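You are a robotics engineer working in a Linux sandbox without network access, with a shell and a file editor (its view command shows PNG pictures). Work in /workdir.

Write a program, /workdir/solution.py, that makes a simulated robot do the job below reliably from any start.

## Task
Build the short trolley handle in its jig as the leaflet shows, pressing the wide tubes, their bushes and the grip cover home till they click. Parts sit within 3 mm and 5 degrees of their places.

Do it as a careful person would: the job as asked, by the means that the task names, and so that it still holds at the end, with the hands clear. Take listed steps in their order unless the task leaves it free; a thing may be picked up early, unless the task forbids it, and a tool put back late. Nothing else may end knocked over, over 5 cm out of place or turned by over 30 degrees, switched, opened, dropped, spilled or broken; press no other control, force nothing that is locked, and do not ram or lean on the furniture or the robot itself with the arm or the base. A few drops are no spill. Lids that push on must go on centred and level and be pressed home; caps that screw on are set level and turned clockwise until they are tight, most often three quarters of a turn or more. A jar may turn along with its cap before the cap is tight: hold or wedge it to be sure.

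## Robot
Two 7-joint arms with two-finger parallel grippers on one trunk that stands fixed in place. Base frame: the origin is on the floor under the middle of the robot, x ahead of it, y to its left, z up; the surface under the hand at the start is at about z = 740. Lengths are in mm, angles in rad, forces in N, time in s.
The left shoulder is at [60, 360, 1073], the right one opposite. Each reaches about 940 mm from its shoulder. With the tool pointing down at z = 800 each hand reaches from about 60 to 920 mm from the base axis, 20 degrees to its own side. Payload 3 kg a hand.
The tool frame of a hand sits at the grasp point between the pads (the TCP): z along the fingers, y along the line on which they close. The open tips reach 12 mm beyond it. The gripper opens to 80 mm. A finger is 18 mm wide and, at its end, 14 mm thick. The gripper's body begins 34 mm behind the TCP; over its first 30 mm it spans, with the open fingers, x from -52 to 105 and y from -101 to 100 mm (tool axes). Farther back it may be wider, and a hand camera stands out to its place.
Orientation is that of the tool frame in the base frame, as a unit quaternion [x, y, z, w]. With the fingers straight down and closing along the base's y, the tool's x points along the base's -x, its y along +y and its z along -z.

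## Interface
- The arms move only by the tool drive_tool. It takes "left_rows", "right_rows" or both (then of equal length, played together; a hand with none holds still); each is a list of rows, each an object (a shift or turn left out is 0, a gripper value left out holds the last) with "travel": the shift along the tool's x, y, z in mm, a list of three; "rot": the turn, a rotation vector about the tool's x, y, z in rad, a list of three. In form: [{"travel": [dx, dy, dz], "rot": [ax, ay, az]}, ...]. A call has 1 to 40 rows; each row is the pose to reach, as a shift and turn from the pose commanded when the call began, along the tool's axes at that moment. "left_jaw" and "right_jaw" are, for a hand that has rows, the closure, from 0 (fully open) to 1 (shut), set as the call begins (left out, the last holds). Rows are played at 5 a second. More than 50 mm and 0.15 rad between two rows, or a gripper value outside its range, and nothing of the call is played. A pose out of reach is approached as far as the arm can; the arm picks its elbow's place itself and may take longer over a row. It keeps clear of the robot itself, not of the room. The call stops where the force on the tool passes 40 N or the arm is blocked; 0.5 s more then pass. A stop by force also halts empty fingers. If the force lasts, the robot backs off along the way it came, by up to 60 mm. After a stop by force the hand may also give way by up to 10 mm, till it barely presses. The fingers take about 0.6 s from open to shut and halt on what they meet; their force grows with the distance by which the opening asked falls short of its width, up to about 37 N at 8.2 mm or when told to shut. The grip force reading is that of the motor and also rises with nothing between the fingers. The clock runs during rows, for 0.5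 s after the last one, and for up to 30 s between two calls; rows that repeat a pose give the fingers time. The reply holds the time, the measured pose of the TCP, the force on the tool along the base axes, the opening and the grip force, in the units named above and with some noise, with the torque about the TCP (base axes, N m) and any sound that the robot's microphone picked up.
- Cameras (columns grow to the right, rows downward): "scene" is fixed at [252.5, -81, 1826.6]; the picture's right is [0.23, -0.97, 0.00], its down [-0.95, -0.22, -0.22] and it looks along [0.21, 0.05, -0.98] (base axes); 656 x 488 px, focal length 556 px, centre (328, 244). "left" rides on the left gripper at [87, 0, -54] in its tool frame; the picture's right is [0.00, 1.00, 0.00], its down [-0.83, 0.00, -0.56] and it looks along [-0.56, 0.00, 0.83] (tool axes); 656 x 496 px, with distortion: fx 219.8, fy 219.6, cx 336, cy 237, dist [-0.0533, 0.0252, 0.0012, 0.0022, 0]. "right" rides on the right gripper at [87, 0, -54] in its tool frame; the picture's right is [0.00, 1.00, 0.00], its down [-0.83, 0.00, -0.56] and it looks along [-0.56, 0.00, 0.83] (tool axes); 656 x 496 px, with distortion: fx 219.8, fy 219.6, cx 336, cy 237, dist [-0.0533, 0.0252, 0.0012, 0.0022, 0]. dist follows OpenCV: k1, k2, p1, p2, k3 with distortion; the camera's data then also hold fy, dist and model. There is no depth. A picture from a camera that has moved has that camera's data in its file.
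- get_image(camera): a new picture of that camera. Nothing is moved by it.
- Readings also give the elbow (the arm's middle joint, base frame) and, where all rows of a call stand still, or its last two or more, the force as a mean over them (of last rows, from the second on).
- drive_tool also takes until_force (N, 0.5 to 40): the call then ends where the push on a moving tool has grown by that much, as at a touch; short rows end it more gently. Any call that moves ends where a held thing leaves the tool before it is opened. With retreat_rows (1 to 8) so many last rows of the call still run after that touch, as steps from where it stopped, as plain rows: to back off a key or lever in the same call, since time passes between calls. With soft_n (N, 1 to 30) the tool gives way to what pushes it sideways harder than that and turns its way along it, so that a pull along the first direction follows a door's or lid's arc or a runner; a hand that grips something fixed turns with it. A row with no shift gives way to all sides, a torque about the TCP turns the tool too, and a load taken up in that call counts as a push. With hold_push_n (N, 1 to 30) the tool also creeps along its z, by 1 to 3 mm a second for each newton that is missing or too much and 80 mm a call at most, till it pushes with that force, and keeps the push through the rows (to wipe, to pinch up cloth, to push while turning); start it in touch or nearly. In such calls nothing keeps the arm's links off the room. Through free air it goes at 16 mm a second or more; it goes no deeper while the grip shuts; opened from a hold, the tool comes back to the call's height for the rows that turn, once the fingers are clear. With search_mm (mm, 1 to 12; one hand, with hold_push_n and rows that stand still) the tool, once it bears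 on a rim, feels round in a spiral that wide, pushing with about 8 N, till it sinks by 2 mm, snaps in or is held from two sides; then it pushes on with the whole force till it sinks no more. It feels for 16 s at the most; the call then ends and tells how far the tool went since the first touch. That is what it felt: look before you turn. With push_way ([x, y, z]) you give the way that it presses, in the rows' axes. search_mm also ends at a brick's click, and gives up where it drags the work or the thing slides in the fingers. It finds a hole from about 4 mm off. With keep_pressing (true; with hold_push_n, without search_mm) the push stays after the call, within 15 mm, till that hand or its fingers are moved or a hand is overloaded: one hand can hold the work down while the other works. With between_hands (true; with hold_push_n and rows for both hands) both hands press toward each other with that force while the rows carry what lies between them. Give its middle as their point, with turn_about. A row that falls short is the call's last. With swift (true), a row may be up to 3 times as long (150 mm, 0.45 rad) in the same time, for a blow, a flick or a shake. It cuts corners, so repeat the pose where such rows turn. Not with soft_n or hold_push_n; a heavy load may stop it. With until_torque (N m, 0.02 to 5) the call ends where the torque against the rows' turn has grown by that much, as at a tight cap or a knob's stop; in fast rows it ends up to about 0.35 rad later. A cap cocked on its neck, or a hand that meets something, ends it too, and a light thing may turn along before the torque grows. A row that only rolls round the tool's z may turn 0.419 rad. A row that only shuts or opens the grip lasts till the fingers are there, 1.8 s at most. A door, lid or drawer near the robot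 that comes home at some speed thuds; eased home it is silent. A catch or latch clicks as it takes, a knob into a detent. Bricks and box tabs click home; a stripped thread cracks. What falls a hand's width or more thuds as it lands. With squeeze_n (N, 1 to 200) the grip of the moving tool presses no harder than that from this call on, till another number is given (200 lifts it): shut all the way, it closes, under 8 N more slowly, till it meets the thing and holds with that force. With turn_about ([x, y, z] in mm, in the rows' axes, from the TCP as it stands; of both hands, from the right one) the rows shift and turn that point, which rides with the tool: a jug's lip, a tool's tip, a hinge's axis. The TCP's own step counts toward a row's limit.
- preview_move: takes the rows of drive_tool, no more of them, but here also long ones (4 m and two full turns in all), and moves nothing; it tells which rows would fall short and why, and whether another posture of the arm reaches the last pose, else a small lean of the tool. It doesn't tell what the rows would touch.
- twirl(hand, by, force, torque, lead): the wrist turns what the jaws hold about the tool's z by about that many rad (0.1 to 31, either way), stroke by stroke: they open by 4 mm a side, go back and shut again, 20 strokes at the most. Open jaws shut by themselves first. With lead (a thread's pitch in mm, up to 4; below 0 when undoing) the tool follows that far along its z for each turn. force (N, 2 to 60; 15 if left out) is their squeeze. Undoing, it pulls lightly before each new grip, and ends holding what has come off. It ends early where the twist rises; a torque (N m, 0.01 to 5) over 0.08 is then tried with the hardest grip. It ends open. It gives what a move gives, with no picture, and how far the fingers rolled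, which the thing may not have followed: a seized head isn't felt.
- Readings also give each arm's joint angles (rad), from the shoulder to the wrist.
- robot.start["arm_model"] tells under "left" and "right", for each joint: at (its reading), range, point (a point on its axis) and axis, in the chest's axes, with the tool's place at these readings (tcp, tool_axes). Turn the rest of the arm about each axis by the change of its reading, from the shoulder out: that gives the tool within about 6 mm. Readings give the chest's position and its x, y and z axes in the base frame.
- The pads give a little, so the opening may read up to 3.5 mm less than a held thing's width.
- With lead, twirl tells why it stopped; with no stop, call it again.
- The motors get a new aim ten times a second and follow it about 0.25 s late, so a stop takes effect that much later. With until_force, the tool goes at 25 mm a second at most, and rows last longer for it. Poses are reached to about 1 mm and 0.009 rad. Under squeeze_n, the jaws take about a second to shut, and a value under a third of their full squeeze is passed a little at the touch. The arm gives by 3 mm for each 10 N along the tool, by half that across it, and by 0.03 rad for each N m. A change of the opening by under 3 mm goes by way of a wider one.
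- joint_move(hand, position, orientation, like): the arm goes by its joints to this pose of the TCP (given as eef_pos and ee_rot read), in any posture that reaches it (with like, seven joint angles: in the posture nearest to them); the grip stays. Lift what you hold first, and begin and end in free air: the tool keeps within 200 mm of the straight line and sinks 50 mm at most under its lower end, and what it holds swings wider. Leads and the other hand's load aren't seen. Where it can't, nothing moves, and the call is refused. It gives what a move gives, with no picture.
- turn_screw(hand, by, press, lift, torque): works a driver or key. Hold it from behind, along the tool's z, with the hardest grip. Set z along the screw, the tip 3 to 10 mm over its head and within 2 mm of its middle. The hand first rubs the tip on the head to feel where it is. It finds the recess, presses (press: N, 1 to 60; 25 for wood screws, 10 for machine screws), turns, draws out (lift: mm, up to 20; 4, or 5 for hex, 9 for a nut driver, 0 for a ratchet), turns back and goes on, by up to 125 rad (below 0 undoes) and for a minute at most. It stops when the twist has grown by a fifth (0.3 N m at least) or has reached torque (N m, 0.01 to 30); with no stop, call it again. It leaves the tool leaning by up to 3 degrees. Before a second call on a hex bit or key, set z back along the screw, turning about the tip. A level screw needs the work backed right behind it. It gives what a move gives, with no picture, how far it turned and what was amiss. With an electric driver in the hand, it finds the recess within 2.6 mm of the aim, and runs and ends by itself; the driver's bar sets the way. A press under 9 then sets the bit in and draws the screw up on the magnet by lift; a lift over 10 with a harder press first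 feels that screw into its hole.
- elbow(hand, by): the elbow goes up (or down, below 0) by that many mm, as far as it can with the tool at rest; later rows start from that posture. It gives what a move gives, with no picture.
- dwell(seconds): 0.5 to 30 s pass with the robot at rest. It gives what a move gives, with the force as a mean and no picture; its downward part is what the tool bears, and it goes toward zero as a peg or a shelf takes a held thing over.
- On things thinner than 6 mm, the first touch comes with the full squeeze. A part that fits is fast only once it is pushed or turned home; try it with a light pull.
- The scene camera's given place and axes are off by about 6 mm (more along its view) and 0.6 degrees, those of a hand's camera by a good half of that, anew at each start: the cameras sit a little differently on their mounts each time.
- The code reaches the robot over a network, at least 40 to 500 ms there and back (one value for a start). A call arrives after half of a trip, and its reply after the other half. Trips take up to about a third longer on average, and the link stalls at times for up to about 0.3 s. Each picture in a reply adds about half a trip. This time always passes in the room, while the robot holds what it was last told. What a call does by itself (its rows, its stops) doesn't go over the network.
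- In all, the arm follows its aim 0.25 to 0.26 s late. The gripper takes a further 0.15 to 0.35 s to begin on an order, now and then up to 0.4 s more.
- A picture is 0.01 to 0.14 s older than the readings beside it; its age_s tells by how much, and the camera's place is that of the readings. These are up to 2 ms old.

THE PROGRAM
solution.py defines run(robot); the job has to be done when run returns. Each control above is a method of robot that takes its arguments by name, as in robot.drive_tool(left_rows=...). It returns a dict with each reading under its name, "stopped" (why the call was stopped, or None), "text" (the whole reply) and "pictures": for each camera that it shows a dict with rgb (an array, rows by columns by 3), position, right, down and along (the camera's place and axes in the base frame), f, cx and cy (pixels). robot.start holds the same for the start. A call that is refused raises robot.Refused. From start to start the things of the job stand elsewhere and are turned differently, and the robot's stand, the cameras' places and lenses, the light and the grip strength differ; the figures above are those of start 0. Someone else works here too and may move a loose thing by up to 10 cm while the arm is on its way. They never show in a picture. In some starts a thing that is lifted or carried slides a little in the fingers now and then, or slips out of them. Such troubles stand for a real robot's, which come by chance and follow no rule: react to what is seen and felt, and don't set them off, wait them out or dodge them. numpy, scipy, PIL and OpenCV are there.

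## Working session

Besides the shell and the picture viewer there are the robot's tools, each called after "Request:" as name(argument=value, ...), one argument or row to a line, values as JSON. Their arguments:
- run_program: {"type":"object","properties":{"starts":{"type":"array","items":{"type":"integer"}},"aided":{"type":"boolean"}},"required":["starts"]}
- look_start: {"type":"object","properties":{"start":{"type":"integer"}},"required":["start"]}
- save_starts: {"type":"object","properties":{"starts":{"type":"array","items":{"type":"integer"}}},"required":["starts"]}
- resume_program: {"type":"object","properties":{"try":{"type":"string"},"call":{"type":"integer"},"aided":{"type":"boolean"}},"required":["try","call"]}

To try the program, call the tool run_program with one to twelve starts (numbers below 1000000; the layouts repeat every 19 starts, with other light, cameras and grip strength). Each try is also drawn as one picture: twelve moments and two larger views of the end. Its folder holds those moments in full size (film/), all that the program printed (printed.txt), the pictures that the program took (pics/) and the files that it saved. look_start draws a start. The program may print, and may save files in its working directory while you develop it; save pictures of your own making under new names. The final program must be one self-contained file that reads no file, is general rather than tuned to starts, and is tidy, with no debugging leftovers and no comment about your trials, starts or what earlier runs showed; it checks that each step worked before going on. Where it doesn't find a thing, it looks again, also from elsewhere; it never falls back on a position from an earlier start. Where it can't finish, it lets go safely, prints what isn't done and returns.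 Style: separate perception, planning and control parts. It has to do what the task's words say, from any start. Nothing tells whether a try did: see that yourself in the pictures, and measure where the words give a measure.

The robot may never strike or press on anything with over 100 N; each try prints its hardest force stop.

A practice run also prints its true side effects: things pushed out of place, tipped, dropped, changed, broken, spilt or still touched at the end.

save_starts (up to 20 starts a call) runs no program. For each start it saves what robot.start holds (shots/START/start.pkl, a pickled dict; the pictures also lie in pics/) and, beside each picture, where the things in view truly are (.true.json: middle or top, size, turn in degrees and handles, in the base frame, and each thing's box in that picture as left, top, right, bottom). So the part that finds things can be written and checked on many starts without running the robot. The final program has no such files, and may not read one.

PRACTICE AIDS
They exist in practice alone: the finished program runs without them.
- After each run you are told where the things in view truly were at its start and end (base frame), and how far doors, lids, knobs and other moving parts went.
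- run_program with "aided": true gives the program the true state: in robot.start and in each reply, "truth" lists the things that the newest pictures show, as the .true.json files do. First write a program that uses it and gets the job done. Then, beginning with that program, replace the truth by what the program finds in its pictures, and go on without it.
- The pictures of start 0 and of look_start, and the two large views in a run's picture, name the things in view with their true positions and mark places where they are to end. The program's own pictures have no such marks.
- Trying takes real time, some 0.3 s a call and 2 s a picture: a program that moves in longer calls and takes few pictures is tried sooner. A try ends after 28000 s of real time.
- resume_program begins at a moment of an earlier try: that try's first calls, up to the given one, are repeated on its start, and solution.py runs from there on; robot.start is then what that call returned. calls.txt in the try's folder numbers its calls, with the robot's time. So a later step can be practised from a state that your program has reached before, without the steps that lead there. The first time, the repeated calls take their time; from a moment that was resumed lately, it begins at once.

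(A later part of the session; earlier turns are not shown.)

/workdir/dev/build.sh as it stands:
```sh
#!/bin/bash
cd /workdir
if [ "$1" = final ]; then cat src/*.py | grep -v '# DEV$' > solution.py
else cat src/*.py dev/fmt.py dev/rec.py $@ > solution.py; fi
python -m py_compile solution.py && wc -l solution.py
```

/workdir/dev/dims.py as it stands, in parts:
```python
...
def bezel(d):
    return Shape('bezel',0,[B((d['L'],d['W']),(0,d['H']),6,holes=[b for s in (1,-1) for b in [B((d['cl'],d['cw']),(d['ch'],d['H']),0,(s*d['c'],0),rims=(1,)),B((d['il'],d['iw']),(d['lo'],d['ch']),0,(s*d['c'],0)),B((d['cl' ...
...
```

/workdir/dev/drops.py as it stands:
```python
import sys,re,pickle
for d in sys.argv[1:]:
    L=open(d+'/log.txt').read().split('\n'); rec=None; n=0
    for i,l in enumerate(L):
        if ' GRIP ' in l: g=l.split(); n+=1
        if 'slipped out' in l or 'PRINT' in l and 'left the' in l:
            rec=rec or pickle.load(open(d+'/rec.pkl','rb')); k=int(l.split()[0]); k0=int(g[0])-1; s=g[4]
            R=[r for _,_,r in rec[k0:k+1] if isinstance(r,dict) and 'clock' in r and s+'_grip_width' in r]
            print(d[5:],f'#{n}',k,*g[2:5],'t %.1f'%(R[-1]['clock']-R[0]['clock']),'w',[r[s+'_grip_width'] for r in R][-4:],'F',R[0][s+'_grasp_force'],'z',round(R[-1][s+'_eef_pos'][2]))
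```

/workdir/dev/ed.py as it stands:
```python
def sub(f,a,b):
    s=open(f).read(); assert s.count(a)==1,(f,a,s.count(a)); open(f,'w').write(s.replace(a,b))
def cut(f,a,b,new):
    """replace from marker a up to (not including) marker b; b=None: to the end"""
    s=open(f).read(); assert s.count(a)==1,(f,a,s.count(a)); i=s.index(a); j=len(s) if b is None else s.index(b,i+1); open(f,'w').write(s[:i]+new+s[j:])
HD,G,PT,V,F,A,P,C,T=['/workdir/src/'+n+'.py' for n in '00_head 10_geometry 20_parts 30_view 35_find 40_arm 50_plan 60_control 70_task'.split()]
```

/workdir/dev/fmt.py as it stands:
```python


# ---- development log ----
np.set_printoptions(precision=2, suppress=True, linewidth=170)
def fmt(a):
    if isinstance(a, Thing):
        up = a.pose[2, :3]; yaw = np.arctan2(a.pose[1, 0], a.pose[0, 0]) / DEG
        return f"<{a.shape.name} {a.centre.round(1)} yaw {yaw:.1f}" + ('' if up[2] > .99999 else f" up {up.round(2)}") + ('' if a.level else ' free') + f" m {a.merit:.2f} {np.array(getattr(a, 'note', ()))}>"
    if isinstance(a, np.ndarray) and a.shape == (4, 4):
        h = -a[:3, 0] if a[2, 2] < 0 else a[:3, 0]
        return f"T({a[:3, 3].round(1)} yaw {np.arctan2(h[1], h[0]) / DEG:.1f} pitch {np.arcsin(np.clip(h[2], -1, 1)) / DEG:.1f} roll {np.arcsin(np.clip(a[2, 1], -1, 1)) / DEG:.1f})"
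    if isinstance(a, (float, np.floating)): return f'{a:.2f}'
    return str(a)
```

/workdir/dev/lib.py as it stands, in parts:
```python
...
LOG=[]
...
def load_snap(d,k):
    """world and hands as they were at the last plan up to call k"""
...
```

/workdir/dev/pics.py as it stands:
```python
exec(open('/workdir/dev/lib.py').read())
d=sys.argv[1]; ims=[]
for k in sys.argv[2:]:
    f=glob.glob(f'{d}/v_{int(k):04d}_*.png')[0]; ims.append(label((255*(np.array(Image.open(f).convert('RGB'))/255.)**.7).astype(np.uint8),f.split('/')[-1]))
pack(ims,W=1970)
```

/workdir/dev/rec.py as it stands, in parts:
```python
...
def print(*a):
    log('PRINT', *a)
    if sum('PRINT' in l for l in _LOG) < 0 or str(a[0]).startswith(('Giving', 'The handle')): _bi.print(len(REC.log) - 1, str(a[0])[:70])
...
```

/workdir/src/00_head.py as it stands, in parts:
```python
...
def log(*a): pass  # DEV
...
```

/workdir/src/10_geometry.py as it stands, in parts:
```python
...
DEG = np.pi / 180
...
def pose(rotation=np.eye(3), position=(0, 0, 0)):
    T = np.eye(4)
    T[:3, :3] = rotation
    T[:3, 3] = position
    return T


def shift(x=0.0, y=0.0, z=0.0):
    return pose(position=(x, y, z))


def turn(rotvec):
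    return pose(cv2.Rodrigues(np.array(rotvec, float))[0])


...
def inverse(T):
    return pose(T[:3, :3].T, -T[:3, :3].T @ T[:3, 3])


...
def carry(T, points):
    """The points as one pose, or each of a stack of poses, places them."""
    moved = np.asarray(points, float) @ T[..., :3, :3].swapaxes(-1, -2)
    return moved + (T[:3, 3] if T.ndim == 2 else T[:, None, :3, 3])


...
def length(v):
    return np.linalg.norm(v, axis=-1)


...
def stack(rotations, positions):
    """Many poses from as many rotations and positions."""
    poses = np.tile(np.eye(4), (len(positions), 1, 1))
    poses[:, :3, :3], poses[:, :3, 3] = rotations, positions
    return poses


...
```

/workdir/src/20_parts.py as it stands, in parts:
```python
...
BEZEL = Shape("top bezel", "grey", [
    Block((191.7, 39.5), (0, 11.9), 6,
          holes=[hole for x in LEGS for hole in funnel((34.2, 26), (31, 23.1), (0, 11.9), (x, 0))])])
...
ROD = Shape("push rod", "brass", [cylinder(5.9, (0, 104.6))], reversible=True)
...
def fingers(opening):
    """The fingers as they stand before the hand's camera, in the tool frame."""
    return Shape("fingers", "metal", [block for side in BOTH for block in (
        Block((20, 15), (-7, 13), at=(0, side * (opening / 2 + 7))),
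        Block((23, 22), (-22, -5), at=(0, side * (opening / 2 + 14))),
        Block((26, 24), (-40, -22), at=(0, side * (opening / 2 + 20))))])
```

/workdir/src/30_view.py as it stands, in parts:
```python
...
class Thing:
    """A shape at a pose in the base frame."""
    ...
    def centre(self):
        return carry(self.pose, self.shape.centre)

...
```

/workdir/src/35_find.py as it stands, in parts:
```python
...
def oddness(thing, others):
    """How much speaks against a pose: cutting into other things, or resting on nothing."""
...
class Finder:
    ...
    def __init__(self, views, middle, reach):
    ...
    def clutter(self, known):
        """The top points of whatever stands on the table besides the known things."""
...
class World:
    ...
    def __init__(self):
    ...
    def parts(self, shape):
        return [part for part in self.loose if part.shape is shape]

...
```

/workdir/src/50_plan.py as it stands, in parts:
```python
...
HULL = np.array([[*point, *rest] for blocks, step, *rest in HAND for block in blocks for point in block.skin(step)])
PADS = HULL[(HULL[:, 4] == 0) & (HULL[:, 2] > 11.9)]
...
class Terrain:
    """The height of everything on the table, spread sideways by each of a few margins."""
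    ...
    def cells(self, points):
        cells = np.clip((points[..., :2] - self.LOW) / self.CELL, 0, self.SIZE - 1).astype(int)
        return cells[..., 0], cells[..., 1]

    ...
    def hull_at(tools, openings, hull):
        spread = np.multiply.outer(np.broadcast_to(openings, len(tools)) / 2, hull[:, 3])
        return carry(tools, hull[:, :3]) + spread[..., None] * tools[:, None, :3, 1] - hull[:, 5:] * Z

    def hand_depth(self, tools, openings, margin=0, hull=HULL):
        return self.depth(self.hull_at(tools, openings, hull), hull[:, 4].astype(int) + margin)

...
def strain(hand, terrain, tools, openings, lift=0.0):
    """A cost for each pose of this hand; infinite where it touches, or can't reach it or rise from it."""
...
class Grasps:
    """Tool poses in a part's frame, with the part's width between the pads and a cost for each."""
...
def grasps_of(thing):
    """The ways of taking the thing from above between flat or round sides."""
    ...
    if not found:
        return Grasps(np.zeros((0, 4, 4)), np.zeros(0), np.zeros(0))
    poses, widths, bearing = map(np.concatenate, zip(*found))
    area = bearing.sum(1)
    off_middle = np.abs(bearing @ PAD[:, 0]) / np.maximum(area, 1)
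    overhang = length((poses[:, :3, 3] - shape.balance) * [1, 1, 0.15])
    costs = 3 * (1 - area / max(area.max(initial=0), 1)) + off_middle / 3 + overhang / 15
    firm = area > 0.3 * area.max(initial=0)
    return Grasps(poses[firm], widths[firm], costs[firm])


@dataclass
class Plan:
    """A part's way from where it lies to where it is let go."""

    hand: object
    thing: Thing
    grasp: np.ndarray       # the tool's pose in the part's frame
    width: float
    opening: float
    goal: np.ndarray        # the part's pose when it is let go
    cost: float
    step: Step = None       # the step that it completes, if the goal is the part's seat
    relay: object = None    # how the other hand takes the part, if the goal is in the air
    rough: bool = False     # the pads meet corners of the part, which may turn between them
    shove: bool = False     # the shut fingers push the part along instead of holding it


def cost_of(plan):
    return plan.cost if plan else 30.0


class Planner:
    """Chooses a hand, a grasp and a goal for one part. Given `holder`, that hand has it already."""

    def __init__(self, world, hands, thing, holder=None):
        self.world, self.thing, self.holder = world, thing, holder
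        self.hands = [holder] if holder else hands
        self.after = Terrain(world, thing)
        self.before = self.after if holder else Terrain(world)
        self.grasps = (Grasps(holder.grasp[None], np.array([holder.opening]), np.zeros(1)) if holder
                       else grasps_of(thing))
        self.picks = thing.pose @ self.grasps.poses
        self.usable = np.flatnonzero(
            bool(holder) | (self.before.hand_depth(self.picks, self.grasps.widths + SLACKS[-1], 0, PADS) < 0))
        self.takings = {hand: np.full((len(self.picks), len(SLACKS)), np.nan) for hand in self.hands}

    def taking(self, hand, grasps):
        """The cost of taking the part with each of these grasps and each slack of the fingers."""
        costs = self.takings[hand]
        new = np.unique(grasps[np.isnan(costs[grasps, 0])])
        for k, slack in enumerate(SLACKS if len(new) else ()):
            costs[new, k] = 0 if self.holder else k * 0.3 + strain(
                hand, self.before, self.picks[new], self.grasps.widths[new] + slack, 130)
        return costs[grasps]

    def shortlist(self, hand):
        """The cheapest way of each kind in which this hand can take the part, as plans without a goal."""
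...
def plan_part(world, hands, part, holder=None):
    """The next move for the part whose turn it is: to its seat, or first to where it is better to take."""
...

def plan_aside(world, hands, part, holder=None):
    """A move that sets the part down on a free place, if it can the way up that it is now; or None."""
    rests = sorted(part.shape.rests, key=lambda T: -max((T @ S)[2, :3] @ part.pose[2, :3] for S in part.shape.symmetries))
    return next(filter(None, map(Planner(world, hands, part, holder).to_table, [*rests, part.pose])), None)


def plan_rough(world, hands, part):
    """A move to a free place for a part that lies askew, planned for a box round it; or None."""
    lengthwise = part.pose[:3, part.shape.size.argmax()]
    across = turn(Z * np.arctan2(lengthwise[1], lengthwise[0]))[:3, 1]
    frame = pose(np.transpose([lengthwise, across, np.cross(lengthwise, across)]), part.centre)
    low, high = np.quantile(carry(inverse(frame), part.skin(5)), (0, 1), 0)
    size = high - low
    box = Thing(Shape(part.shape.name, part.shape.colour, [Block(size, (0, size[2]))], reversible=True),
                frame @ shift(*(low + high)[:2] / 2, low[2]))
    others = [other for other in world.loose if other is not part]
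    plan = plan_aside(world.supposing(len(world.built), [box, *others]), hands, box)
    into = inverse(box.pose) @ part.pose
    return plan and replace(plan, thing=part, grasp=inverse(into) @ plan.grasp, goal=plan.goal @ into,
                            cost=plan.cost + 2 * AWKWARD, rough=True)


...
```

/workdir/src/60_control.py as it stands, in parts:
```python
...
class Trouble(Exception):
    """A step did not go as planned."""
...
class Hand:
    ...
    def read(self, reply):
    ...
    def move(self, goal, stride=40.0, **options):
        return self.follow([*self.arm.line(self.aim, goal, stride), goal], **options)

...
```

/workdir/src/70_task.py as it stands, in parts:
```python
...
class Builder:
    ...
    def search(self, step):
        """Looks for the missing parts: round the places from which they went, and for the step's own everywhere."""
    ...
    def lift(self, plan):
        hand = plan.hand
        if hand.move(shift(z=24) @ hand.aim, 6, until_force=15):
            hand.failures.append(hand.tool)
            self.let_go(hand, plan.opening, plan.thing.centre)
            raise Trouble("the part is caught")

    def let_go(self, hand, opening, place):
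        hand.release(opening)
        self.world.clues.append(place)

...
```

View /workdir/runs/024_start52/film.png

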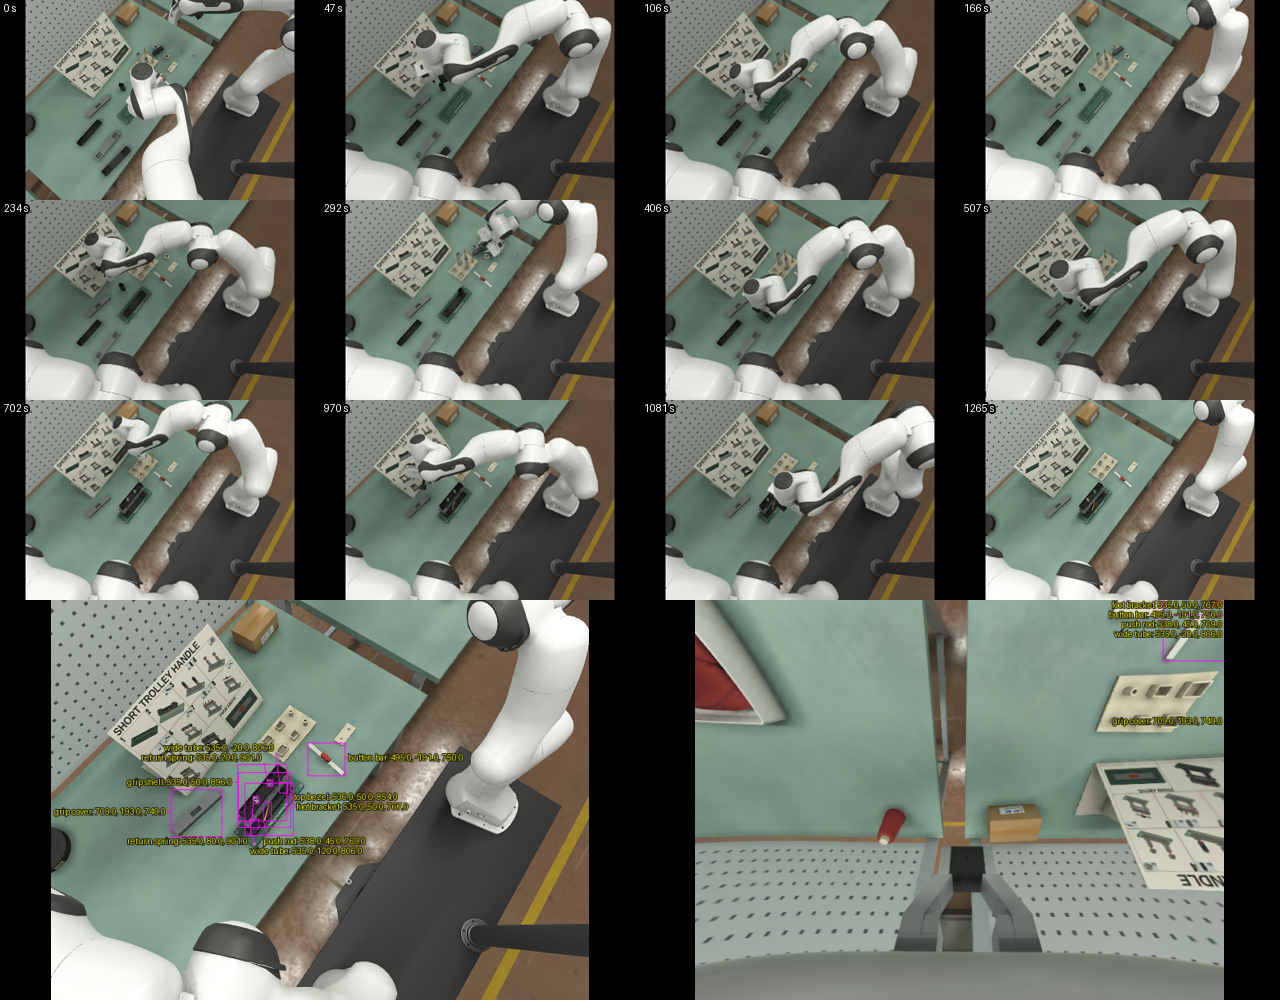

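```bash
cd /workdir && cat dev/t14.py; awk '$1>=410 && $1<=432' runs/024_start52/log.txt | grep -v 'polish\|  ?\|look' | cut -c1-170 | head -30
```

```text
"""offline: parts lying close to the handle"""
__name__='x'; exec(open('/workdir/dev/t9.py').read())
s=int(sys.argv[1]); rng=np.random.default_rng(s)
for done in (2,4,6,7,8,10,12,13,14):
    step=STEPS[done]
    W,hands=load_world(s); hands[0].other,hands[1].other=hands[::-1]
    need=[st.shape for st in STEPS[done+1:]]; loose=[]
    for t in W.loose:
        if t.shape in need: need.remove(t.shape); loose.append(t)
    W=W.supposing(done,loose); ter=Terrain(W)
    while 1:
        rest=step.shape.rests[rng.integers(len(step.shape.rests))]
        part=Thing(step.shape,shift(*W.jig.centre[:2]+rng.uniform(-1,1,2)*[90,120],TABLE)@turn(Z*rng.uniform(0,6.3))@rest)
        if ter.depth(part.skin(3),0)<.1: break
    W.loose.append(part)
    t=time.time(); LOG.clear(); p=plan_part(W,hands,part)
    print(fmt(part)[:70],(part.centre-W.jig.centre)[:2].round(),LOG[-1],'%.0fs'%(time.time()-t),p and ('seat' if p.step else 'relay' if p.relay else 'rough' if p.rough else 'shove %s %s'%((p.goal-part.pose)[:2,3].round(),fmt(part.pose@p.grasp)) if p.shove else 'table'),flush=True)
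 410 update <push rod [ 624.2 -253.6  799.9] yaw -89.8 up [0.   0.01 1.  ] free m 0.85 [0.94 0.   0.75]> moved [-0.23  0.2  -0.27] last 0.79 [0.88 0.   0.7 ]
 411    . 741s r 2 T([ 624.6 -252.8  870.5] yaw 45.1 pitch -24.2 roll -0.2) e [-0.3 -0.2  0. ] F [ 0.7  0.4 -0.5] w 22.50   
 412    . 744s r 9 T([ 624.5 -252.8  839.8] yaw 45.0 pitch -24.1 roll -0.2) e [-0.4 -0.2  0.3] F [ 0.6 -0.6 -0.3] w 22.50 {'until_force': 5}  
 413    . 745s r 1 T([ 624.5 -252.8  839.9] yaw 45.0 pitch -24.1 roll -0.2) e [-0.2 -0.1  0.3] F [-0.2  0.1 -0.1] w 5.50 {'right_jaw': 1.0}  
 414 GRIP push rod right [[0.64425, -0.70711, 0.29145, -0.66197], [-0.64425, -0.70711, -0.29145, 0.66197], [0.41217, 0.0, -0.9111, 92.22506], [0.0, 0.0, 0.0, 1.0]]
 415    . 747s r 6 T([ 625.  -253.4  863.1] yaw 45.1 pitch -24.2 roll -0.2) e [ 0.3 -0.7 -0.6] F [-0.2  1.3  0.2] w 5.50 {'until_force': 15}  
 416    . 751s r 24 T([ 558.1   34.5 1067.1] yaw 79.8 pitch -21.8 roll -0.2) e [ 22.9 -86.5  -0.9] F [-1.8  1.5 -0.6] w 0.00  stopped in row 20 (right hand): the held thi
 416 PRINT push rod: the part slipped out of the fingers
 417    . 755s r 12 T([687.8  51.2 926.4] yaw 119.9 pitch 18.1 roll -0.3) e [ 0.1 -0.9  2.2] F [-1.  -0.2  0.4] w 0.00   
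 419    . 758s r 16 T([606.8  63.4 949.5] yaw 29.9 pitch -14.6 roll -0.0) e [ 0.  -0.4  0.1] F [-0.1 -0.5 -0.1] w 0.00   
 421    . 762s r 13 T([489.4  35.7 946.6] yaw 0.1 pitch 18.4 roll 0.1) e [-2.  -0.1  0.4] F [ 0.4 -0.1 -0.1] w 0.00   
 423    . 766s r 17 T([692.4  45.5 920.1] yaw -60.1 pitch -15.1 roll 0.2) e [ 0.5 -1.6 -2.1] F [ 0.3 -0.4  0. ] w 0.00   
 425    . 769s r 3 T([677.   61.3 961.4] yaw -60.1 pitch -15.1 roll 0.2) e [2.  1.4 0.6] F [ 0.1  0.8 -0.8] w 0.00   
 427    . 772s r 10 T([597.9  47.5 918.5] yaw 0.1 pitch -15.1 roll -0.1) e [ 1.   1.3 -0.6] F [-0.2 -0.1 -0.2] w 0.00   
 429    . 777s r 20 T([411.2  50.8 968.4] yaw 89.8 pitch 0.1 roll -0.2) e [-1.1  0.6 -0.4] F [-1.1  0.6  0. ] w 0.00   
 431    . 781s r 17 T([480.9  44.6 919.9] yaw 180.0 pitch -15.1 roll -0.1) e [ 1.7 -0.3  0.8] F [-0.7  0.3 -0.6] w 0.00   
 432 review <push rod [538.   45.6 769.6] yaw 25.1 up [-0.61  0.8  -0.01] free m 0.70 [0.8 0.  0.6]> -> <push rod [538.3  44.5 769.3] yaw 25.3 up [-0.6   0.8  -0.01] free
 432 found <push rod [538.3  44.5 769.3] yaw 25.3 up [-0.6   0.8  -0.01] free m 0.72 [0.85 0.   0.59]>
 432 options None None None
 432 lose <push rod [538.3  44.5 769.3] yaw 25.3 up [-0.6   0.8  -0.01] free m 0.72 [0.85 0.   0.59]> [538.31  44.5  769.31]
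 432 PRINT push rod: the part is not to be found, or not to be got at
```

```bash
cd /workdir && python - <<'E'
exec(open('dev/ed.py').read())
sub(P,'''    return Grasps(poses[firm], widths[firm], costs[firm])
''','''    return Grasps(poses[firm], widths[firm], costs[firm])


def skewed_grasps_of(thing):
    """Its grasps, also turned about the upright: a light part swings round between the closing fingers."""
    grasps = grasps_of(thing)
    found = [(stack(turn(thing.pose[2, :3] * skew)[:3, :3] @ grasps.poses[:, :3, :3], grasps.poses[:, :3, 3]),
              grasps.widths / np.cos(skew) + 18 * abs(np.tan(skew)), grasps.costs + 6 * abs(skew))
             for skew in np.array([0, 18, -18, 36, -36]) * DEG]
    return Grasps(*map(np.concatenate, zip(*found)))


def ways_out(world, part, tools):
    """The poses through which the tools take the part away: up a little, then out from under the bezel."""
    skin, lifted = part.skin(5), shift(z=24) @ tools
    if not any(np.all(np.abs(carry(inverse(roof.pose), skin) + 55 * Z) < (98, 22, 55), 1).any()
               for roof in world.built if roof.shape is BEZEL):
        return [lifted]
    aside = carry(inverse(world.frame), tools[:, :3, 3])[:, 1]
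    reach = length((tools[:, None, :3, 3] - part.skin(200))[..., :2]).max(1)
    more = np.outer(np.sign(aside) * (reach + 30) - aside, world.frame[:3, 1])
    return [lifted, stack(lifted[:, :3, :3], lifted[:, :3, 3] + more)]
''')
sub(P,'''    def __init__(self, world, hands, thing, holder=None):''','''    def __init__(self, world, hands, thing, holder=None, grasps=grasps_of):''')
sub(P,'''                       else grasps_of(thing))''','''                       else grasps(thing))''')
sub(P,'''                hand, self.before, self.picks[new], self.grasps.widths[new] + slack, 130)
''','''                hand, self.before, self.picks[new], self.grasps.widths[new] + slack, 130)
        for tools in ways_out(self.world, self.thing, self.picks[new])[1:]:
            costs[new] += np.minimum(strain(hand, self.after, tools, self.grasps.widths[new]), 99)[:, None]
''')
sub(P,'''np.minimum(strain(hand, self.after, tools, self.grasps.widths[new]), 99)[:, None]''','''strain(hand, self.after, tools, self.grasps.widths[new])[:, None] / 2''')
sub(P,'''def plan_aside(world, hands, part, holder=None):''','''def plan_aside(world, hands, part, holder=None, grasps=grasps_of):''')
sub(P,'''map(Planner(world, hands, part, holder).to_table, [*rests''','''map(Planner(world, hands, part, holder, grasps).to_table, [*rests''')
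sub(P,'''[box, *others]), hands, box)''','''[box, *others]), hands, box, grasps=skewed_grasps_of)''')
cut(T,'''        if hand.move(shift(z=24) @ hand.aim, 6, until_force=15):''','''    def let_go''','''        for (tool,), force in zip(ways_out(self.world, plan.thing, hand.aim[None]), (15, 5)):
            if hand.move(tool, 6, until_force=force):
                hand.failures.append(plan.thing.pose @ plan.grasp)
                self.let_go(hand, plan.opening, plan.thing.centre)
                raise Trouble("the part is caught")

''')
E
cat > dev/t21.py <<'E'
exec(open('/workdir/dev/lib.py').read())
B,W,hands=load_snap('runs/024_start52',432)
def kind(p): return p and ('seat' if p.step else 'relay' if p.relay else 'rough' if p.rough else 'shove %s'%((p.goal-p.thing.pose)[:2,3].round()) if p.shove else 'table')+' '+p.hand.side+' '+fmt(p.thing.pose@p.grasp)+' w%.0f'%p.opening
rod=W.parts(ROD)[0]
def test(part):
    W.loose=[t for t in W.loose if t.shape is not ROD]+[part]
    t=time.time(); LOG.clear(); p=plan_part(W,hands,part)
    print(carry(inverse(W.frame),part.centre).round(),'%.0f'%(np.arccos(abs(part.pose[:3,2]@W.frame[:3,1]))/DEG),LOG[-1],'%.0fs'%(time.time()-t),kind(p),flush=True)
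if sys.argv[1]=='0': test(rod)
rng=np.random.default_rng(int(sys.argv[1]))
for _ in range(10):
    while 1:
        T=W.frame@shift(rng.uniform(-40,40),rng.uniform(-18,18),28.5)@turn(Z*rng.uniform(0,np.pi))@turn(X*np.pi/2)@shift(z=-52.3)
        if oddness(Thing(ROD,T,False),W.built)<.01: break
    test(Thing(ROD,T,False))
E
python dev/t21.py 0 > /tmp/a & python dev/t21.py 1; wait; cat /tmp/a
```

```text
[ 1. 16. 28.] 26 options None None None 7s None
[-14.  10.  28.] 55 options None None None 5s None
[-24.  -9.  28.] 45 options None None None 5s None
[-18.  -1.  28.] 3 options None 7.50 7s relay right T([480.7  70.9 775.7] yaw -3.4 pitch 35.0 roll -0.0) w22
[-18. -12.  28.] 5 options None 15.10 6.10 12s relay right T([474.9  72.4 776. ] yaw -5.3 pitch 24.0 roll -0.0) w22
[  1. -14.  28.] 68 options None None None 4s None
[22.  4. 28.] 15 options None 10.10 7s relay right T([487.   41.8 775.7] yaw -14.8 pitch 35.0 roll -0.0) w22
[-35.   5.  28.] 27 options None None None 6s None
[ 7. -9. 28.] 29 options None None None 6s None
[ 23. -11.  28.] 36 options None None None 6s None
[ 6.  3. 29.] 65 options None None None 5s None
[11. -8. 28.] 7 options None 16.40 8.00 11s relay right T([473.8  32.2 776. ] yaw 7.5 pitch 24.0 roll 0.0) w22
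[-39.  11.  28.] 16 options None 17.00 8.80 7s relay left T([598.2  74.3 776. ] yaw 164.4 pitch 24.0 roll 0.0) w22
[35. 11. 28.] 0 options None 14.70 6.20 12s relay right T([595.1  15.8 776. ] yaw -179.4 pitch 24.0 roll -0.0) w22
[-16.  -3.  28.] 5 options None None None 7s None
[ 9. -4. 28.] 1 options None 20.70 9.30 8s relay right T([477.5  41.2 776. ] yaw -0.4 pitch 24.0 roll -0.0) w22
[15. -4. 28.] 24 options None 17.10 9.00 7s relay left T([482.   12.6 775.7] yaw 24.4 pitch 35.0 roll 0.0) w22
[18.  1. 28.] 56 options None None None 4s None
[-1. 14. 28.] 12 options None 14.80 6.10 11s relay right T([596.7  41.3 776. ] yaw 168.2 pitch 24.0 roll 0.0) w22
[-11.   3.  28.] 58 options None None None 5s None
[ 8. -6. 28.] 70 options None None None 4s None
```

```bash
cd /workdir && cat > /tmp/d.py <<'E'
exec(open('/workdir/dev/lib.py').read())
B,W,hands=load_snap('runs/024_start52',432)
rod=W.parts(ROD)[0]
PL=[]
_P=Planner
class Planner(_P):
    def __init__(s,*a,**k): _P.__init__(s,*a,**k); PL.append(s)
print(plan_rough(W,hands,rod))
p=PL[0]; print(p.thing.shape.size,len(p.picks),len(p.usable))
for h in hands:
    c=np.vstack([p.taking(h,u) for u in np.array_split(p.usable,20)]); ok=np.isfinite(c.min(1)); print(h.side,ok.sum())
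    for k in p.usable[ok][:10]: print(fmt(p.picks[k]),p.grasps.costs[k],p.grasps.widths[k])
d=np.concatenate([p.before.hand_depth(p.picks[u],p.grasps.widths[u]+9) for u in np.array_split(p.usable,20)])
for k in np.argsort(d)[:8]:
    u=p.usable[k]; pts=Terrain.hull_at(p.picks[u][None],p.grasps.widths[u]+9,HULL)[0]; dd=p.before.tops[(HULL[:,4].astype(int),*p.before.cells(pts))]-pts[:,2]
    print(d[k],fmt(p.picks[u]),HULL[dd.argmax()])
E
python /tmp/d.py
```

```text
None
[104.6    5.84   5.84] 28450 0
left 0
right 0
```

```bash
cd /workdir && cat >> /tmp/d.py <<'E'
y=carry(inverse(W.frame),p.picks[:,:3,3]); print(y.min(0),y.max(0))
d=p.before.hand_depth(p.picks,p.grasps.widths+9,0,PADS); print(np.sort(d)[:5],fmt(p.picks[d.argmin()]))
print([fmt(t)[:50] for t in W.loose]); print(W.clutter[length(W.clutter[:,:2]-rod.centre[:2])<90].shape)
T=p.before; i,j=T.cells(rod.centre); print((T.tops[0][i-30:i+31:2,j-20:j+21:2]-740).astype(int))
E
python /tmp/d.py
```

```text
None
[104.6    5.84   5.84] 28450 0
left 0
right 0
[-44.12 -19.76  21.92] [55.29 25.77 42.15]
[135.65 135.65 135.65 135.65 135.73] T([527.6  67.8 781.9] yaw -101.3 pitch -6.0 roll -0.0)
['<button bar [ 494.7 -190.6  749.5] yaw -8.1 m 0.72', '<grip cover [709.2 193.  749.2] yaw 82.6 m 0.78 []', '<push rod [538.3  44.5 769.3] yaw 25.3 up [-0.6   ']
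(0, 3)
[[  0   0   0   0   0   0   0   0   0   0   0   0   0   0   0   0   0   0   0   0   0]
 [  0   0   0   0   0   0   0   0   0   0   0   0   0   0   0   0   0   0   0   0   0]
 [  0   0   0   0   0   0   0   0   0   0   0   0   0   0   0   0   0   0   0   0   0]
 [  0   0   0   0   0   0   0   0   0   0   0   0   0   0   0   0   0   0   0   0   0]
 [  9   9   9   9   9   9   9   9   9   9   9   9   9   9   9   9   9   9   9   9   9]
 [  9   9   9   9   9   9   9   9   9   9   9   9   9   9   9   9   9   9   9   9   9]
 [  9   9   9   9   9   9   9   9   9   9   9   9   9   9   9   9   9   9   9   9   9]
 [  9   9   9   9   9   9   9   9   9   9   9   9   9   9   9   9   9   9   9   9   9]
 [ 14  14  14  14  14  14  14  14  14  14  14  14  14  14  14  14  14  14  14  14  14]
 [119 119 119 119 119 119 119 119 119 119 119 119 119 119 119 119 119 119 119 119 119]
 [163 163 163 163 163 163 163 163 163 163 163 163 163 163 163 163 163 163 163 163 163]
 [163 163 163 163 163 163 163 163 163 163 163 163 163 163 163 163 163 163 163 163 163]
 [163 163 163 163 163 163 163 163 163 163 163 163 163 163 163 163 163 163 163 163 163]
 [163 163 163 172 172 172 163 163 163 163 163 163 163 163 163 163 163 163 172 172 172]
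 [163 163 163 172 172 172 163 163 163 163 163 163 163 163 163 163 163 163 172 172 172]
 [163 163 163 172 172 172 163 163 163 163 163 163 163 163 163 163 163 163 172 172 172]
 [163 163 163 163 163 163 163 163 163 163 163 163 163 163 163 163 163 163 163 163 163]
 [163 163 163 163 163 163 163 163 163 163 163 163 163 163 163 163 163 163 163 163 163]
 [163 163 163 163 163 163 163 163 163 163 163 163 163 163 163 163 163 163 163 163 163]
 [119 119 119 119 119 119 119 119 119 119 119 119 119 119 119 119 119 119 119 119 119]
 [ 31  14  14  14  14  14  14  14  14  14  14  14  14  14  14  14  14  14  14  14  14]
 [  9   9   9   9   9   9   9   9   9   9   9   9   9   9   9   9   9   9   9   9   9]
 [  9   9   9   9   9   9   9   9   9   9   9   9   9   9   9   9   9   9   9   9   9]
 [  9   9   9   9   9   9   9   9   9   9   9   9   9   9   9   9   9   9   9   9   9]
 [  9   9   9   9   9   9   9   9   9   9   9   9   9   9   9   9   9   9   9   9   9]
 [  0   0   0   0   0   0   0   0   0   0   0   0   0   0   0   0   0   0   0   0   0]
 [  0   0   0   0   0   0   0   0   0   0   0   0   0   0   0   0   0   0   0   0   0]
 [  0   0   0   0   0   0   0   0   0   0   0   0   0   0   0   0   0   0   0   0   0]
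 [  0   0   0   0   0   0   0   0   0   0   0   0   0   0   0   0   0   0   0   0   0]
 [  0   0   0   0   0   0   0   0   0   0   0   0   0   0   0   0   0   0   0   0   0]
 [  0   0   0   0   0   0   0   0   0   0   0   0   0   0   0   0   0   0   0   0   0]]
```

```bash
cd /workdir && python dev/pics.py runs/024_start52 418 422 426 430 >/dev/null; echo ok
```

```text
ok
```

View /workdir/pics/m.png

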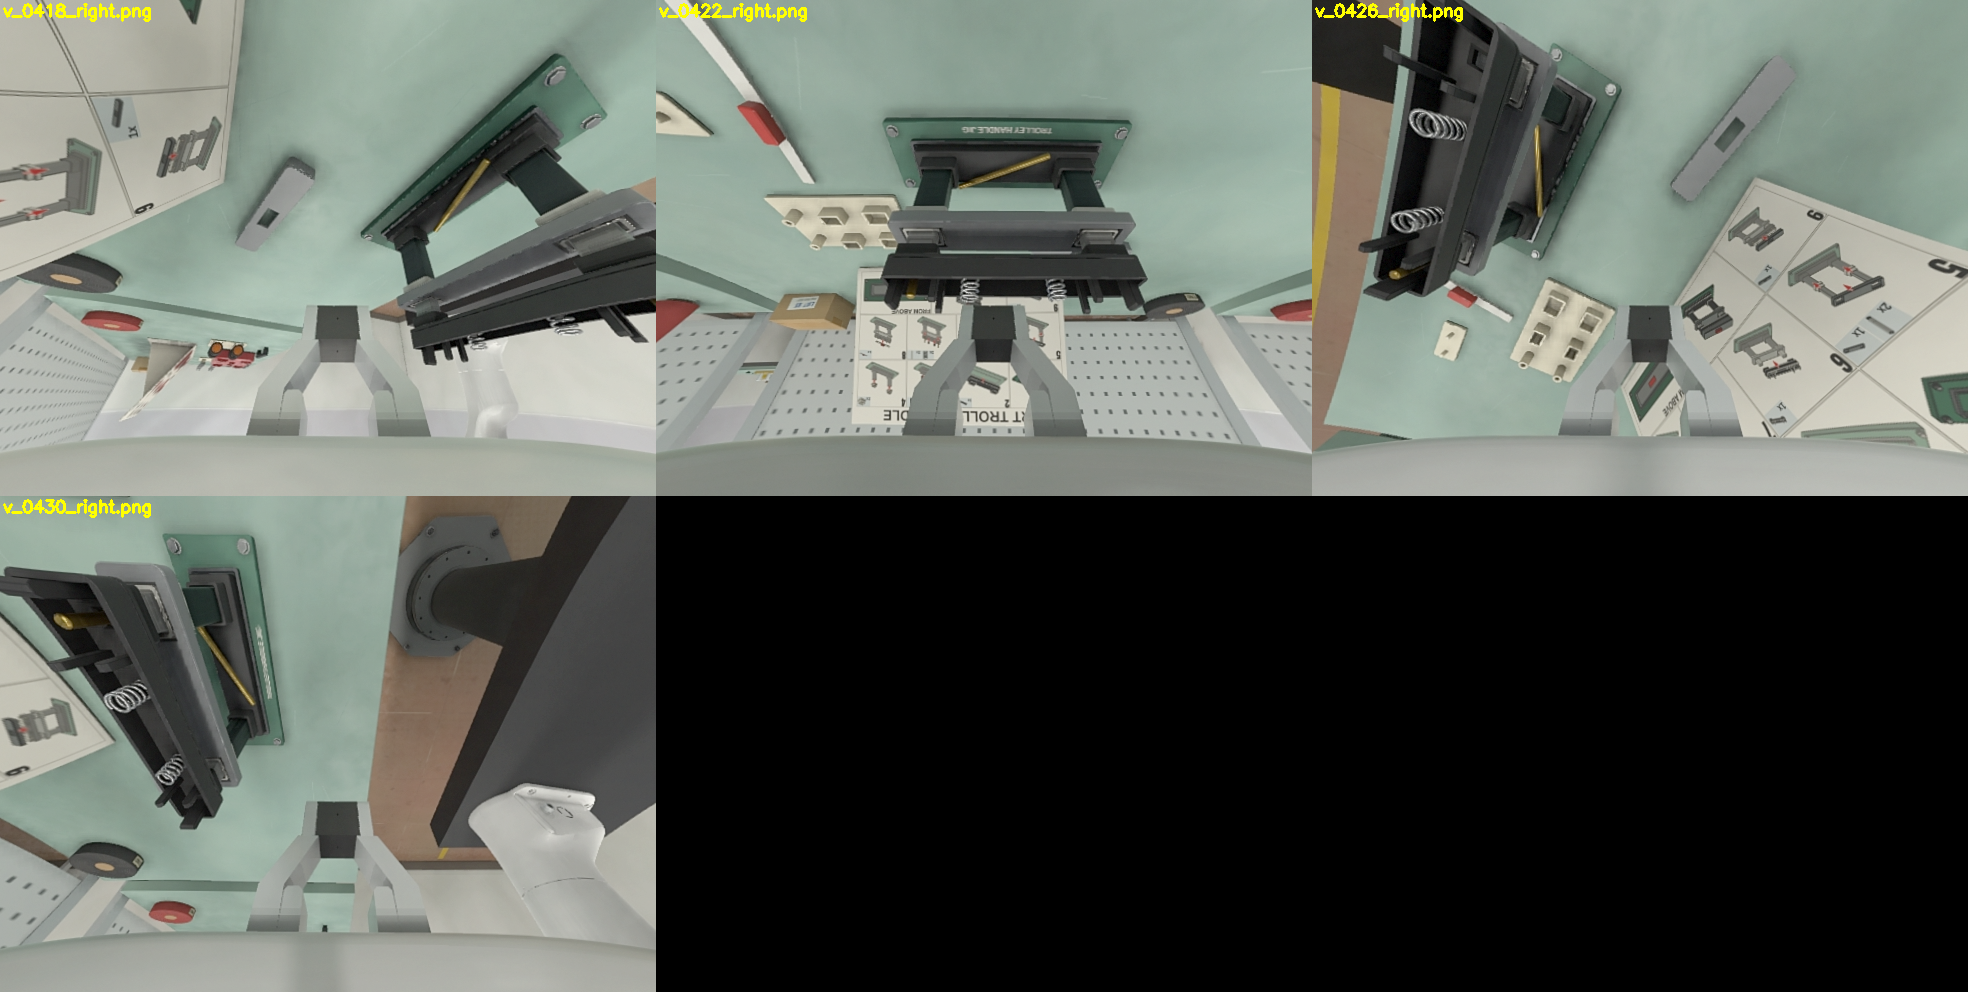

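```bash
cd /workdir && sed -i 's/^rod=W.parts(ROD)\[0\]/rod=W.parts(ROD)[0]; rod.pose=W.frame@shift(1,16,28.5)@turn(Z*26*DEG)@turn(X*np.pi\/2)@shift(z=-52.3)/; /^y=carry/,$d' /tmp/d.py; python /tmp/d.py; python dev/drops.py runs/01[5-9]* runs/02* 2>&1 | cut -c1-150 | tail -45
```

```text
None
[104.6   5.9   5.9] 28520 6170
left 9
T([594.8  70.4 773. ] yaw -171.9 pitch 24.0 roll 0.0) 6.456845933283164 12.052181653095225
T([594.8  70.4 774.5] yaw -171.9 pitch 24.0 roll 0.0) 6.244967349258706 12.052181653095225
T([594.8  70.4 776. ] yaw -171.9 pitch 24.0 roll 0.0) 6.311946350934216 12.052181653095225
T([594.8  70.4 777.5] yaw -171.9 pitch 24.0 roll 0.0) 6.645661705950432 12.052181653095225
T([594.8  70.4 779. ] yaw -171.9 pitch 24.0 roll 0.0) 7.457224500675652 12.052181653095225
T([599.5  72.7 777.5] yaw 170.1 pitch 24.0 roll 0.0) 10.079162427212289 20.370566568873187
T([585.8  66.  777.2] yaw 170.1 pitch 35.0 roll 0.0) 8.573352059360206 20.370566568873187
T([585.8  66.  778.7] yaw 170.1 pitch 35.0 roll 0.0) 9.472762521821544 20.370566568873187
T([585.8  66.  780.2] yaw 170.1 pitch 35.0 roll 0.0) 10.070835997270706 20.370566568873187
right 0
-21.84584745794507 T([599.5  72.7 777.5] yaw 170.1 pitch 24.0 roll 0.0) [ 9.  0. 12.  1.  0.  1.]
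-20.34584745794507 T([599.5  72.7 776. ] yaw 170.1 pitch 24.0 roll 0.0) [ 9.  0. 12.  1.  0.  1.]
-18.84584745794507 T([599.5  72.7 774.5] yaw 170.1 pitch 24.0 roll 0.0) [ 9.  0. 12.  1.  0.  1.]
-17.34584745794507 T([599.5  72.7 773. ] yaw 170.1 pitch 24.0 roll 0.0) [ 9.  0. 12.  1.  0.  1.]
-15.84584745794507 T([599.5  72.7 771.5] yaw 170.1 pitch 24.0 roll 0.0) [ 9.  0. 12.  1.  0.  1.]
-14.34584745794507 T([599.5  72.7 770. ] yaw 170.1 pitch 24.0 roll 0.0) [ 9.  0. 12.  1.  0.  1.]
-12.84584745794507 T([599.5  72.7 768.5] yaw 170.1 pitch 24.0 roll 0.0) [ 9.  0. 12.  1.  0.  1.]
-11.34584745794507 T([599.5  72.7 767. ] yaw 170.1 pitch 24.0 roll 0.0) [ 9.  0. 12.  1.  0.  1.]
Traceback (most recent call last):
  File "/workdir/dev/drops.py", line 3, in <module>
    L=open(d+'/log.txt').read().split('\n'); rec=None; n=0
      ~~~~^^^^^^^^^^^^^^
FileNotFoundError: [Errno 2] No such file or directory: 'runs/015_start0/log.txt'
```

```bash
cd /workdir && python dev/drops.py $(for d in runs/01[2-9]* runs/02*; do [ -f $d/rec.pkl ] && [ -f $d/log.txt ] && echo $d; done) 2>&1 | cut -c1-170 | tail -45
```

```text
Traceback (most recent call last):
  File "/workdir/dev/drops.py", line 7, in <module>
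    rec=rec or pickle.load(open(d+'/rec.pkl','rb')); k=int(l.split()[0]); k0=int(g[0])-1; s=g[4]
                                                                                 ^
NameError: name 'g' is not defined
```

```bash
cd /workdir && python - <<'E'
import glob,re,numpy as np
n=0;picks=0
for f in sorted(glob.glob('runs/0*/log.txt')):
    L=open(f).read().split('\n'); jig=None; picks+=sum(' PLAN ' in l for l in L)
    for i,l in enumerate(L):
        if ' cal <' in l: jig=np.array(re.search(r'\[(.*?)\]',l)[1].split(),float)
        if 'slipped out' in l and jig is not None:
            m=re.search(r'T\(\[(.*?)\]',L[i-1]); at=np.array(m[1].split(),float) if m else np.zeros(3)
            name=l.split('PRINT ')[-1].split(':')[0]
            fo=next((x for x in L[i:] if ' found <' in x),'')
            m=re.search(r'<(.*?) \[(.*?)\](.*?) m ',fo)
            print(f[5:-8],l.split()[0],name,(at-[*jig[:2],740]).round(),'->',m and (m[1],(np.array(m[2].split(),float)-[*jig[:2],740]).round().tolist()))
print(picks)
E
```

```text
018_start5 119 wide tube [ 175. -321.  214.] -> ('wide tube', [252.0, -362.0, 14.0])
018_start6 72 foot bracket [  0.   0. 136.] -> ('foot bracket', [-81.0, 17.0, 17.0])
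019_start11 100 foot bracket [-140.  227.   43.] -> ('foot bracket', [-141.0, 228.0, 17.0])
019_start16 299 return spring [ -37. -262.  258.] -> ('return spring', [-20.0, -204.0, 8.0])
019_start16 470 grip cover [ 46. 114. 265.] -> ('grip cover', [96.0, 202.0, 9.0])
019_start4 268 guide bush [ -31. -178.  199.] -> ('guide bush', [-23.0, -278.0, 13.0])
019_start4 299 guide bush [  10. -620.  300.] -> ('guide bush', [344.0, -531.0, 11.0])
019_start7 95 foot bracket [  1.  -1. 145.] -> ('foot bracket', [-21.0, 59.0, 31.0])
020_start3 321 return spring [-125. -138.  248.] -> ('return spring', [-125.0, -141.0, 11.0])
020_start3 354 return spring [-116. -126.  247.] -> ('return spring', [-128.0, -139.0, 11.0])
021_start11 299 narrow tube [ -1.  71. 287.] -> ('narrow tube', [292.0, 286.0, 7.0])
021_start15 239 top bezel [-29. 295. 198.] -> ('top bezel', [-24.0, 294.0, 6.0])
021_start17 229 narrow tube [ 114. -278.  143.] -> ('narrow tube', [351.0, 235.0, 13.0])
022_start23 176 foot bracket [-38.  68. 155.] -> ('foot bracket', [-143.0, 86.0, 17.0])
022_start25 296 top bezel [-17. 288.  38.] -> ('top bezel', [-18.0, 280.0, 6.0])
022_start4 211 guide bush [ 79. -90. 188.] -> ('guide bush', [198.0, -130.0, 17.0])
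022_start4 396 grip shell [ 35. 251. 208.] -> ('grip shell', [68.0, 256.0, 17.0])
022_start4 599 button bar [ 62. 463. 249.] -> ('button bar', [61.0, 462.0, 10.0])
023_start24 488 grip cover [220. 303.  40.] -> ('grip cover', [214.0, 311.0, 9.0])
023_start24 517 grip cover [214. 313. 232.] -> ('grip cover', [250.0, 228.0, 9.0])
023_start24 610 grip cover [199. 252. 168.] -> ('grip cover', [249.0, 228.0, 9.0])
023_start24 708 grip cover [134. 462. 300.] -> ('grip cover', [216.0, 373.0, 9.0])
023_start24 750 grip cover [  35. -270.  312.] -> ('grip cover', [121.0, -390.0, 9.0])
023_start36 594 grip cover [117. 160. 212.] -> ('grip cover', [115.0, 161.0, 9.0])
024_start52 416 push rod [ 23. -15. 327.] -> ('push rod', [3.0, -5.0, 29.0])
024_start64 331 grip shell [ 31. 258. 228.] -> ('grip shell', [35.0, 255.0, 22.0])
742
```

```bash
cd /workdir && python - <<'E'
exec(open('dev/ed.py').read())
cut(P,'def skewed_grasps_of(thing):','def ways_out','')
sub(P,'''    def __init__(self, world, hands, thing, holder=None, grasps=grasps_of):''','''    def __init__(self, world, hands, thing, holder=None):''')
sub(P,'''                       else grasps(thing))''','''                       else grasps_of(thing))''')
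sub(P,'''def plan_aside(world, hands, part, holder=None, grasps=grasps_of):''','''def plan_aside(world, hands, part, holder=None):''')
sub(P,'''map(Planner(world, hands, part, holder, grasps).to_table, [*rests''','''map(Planner(world, hands, part, holder).to_table, [*rests''')
sub(P,'''[box, *others]), hands, box, grasps=skewed_grasps_of)''','''[box, *others]), hands, box)''')
E
python dev/t21.py 1 | head -5; dev/build.sh; rm -rf keep/src_025; cp -r src keep/src_025
```

```text
[ 1. 16. 28.] 26 options None None None 6s None
[-14.  10.  28.] 55 options None None None 4s None
[-24.  -9.  28.] 45 options None None None 5s None
[-18.  -1.  28.] 3 options None 7.50 7s relay right T([480.7  70.9 775.7] yaw -3.4 pitch 35.0 roll -0.0) w22
[-18. -12.  28.] 5 options None 15.10 6.10 11s relay right T([474.9  72.4 776. ] yaw -5.3 pitch 24.0 roll -0.0) w22
2364 solution.pyTraceback (most recent call last):
  File "/workdir/dev/t21.py", line 15, in <module>
    test(Thing(ROD,T,False))
    ~~~~^^^^^^^^^^^^^^^^^^^^
  File "/workdir/dev/t21.py", line 8, in test
    print(carry(inverse(W.frame),part.centre).round(),'%.0f'%(np.arccos(abs(part.pose[:3,2]@W.frame[:3,1]))/DEG),LOG[-1],'%.0fs'%(time.time()-t),kind(p),flush=True)
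    ~~~~~^^^^^^^^^^^^^^^^^^^^^^^^^^^^^^^^^^^^^^^^^^^^^^^^^^^^^^^^^^^^^^^^^^^^^^^^^^^^^^^^^^^^^^^^^^^^^^^^^^^^^^^^^^^^^^^^^^^^^^^^^^^^^^^^^^^^^^^^^^^^^^^^^^^^^^^^^^^
BrokenPipeError: [Errno 32] Broken pipe
Exception ignored on flushing sys.stdout:
BrokenPipeError: [Errno 32] Broken pipe
```

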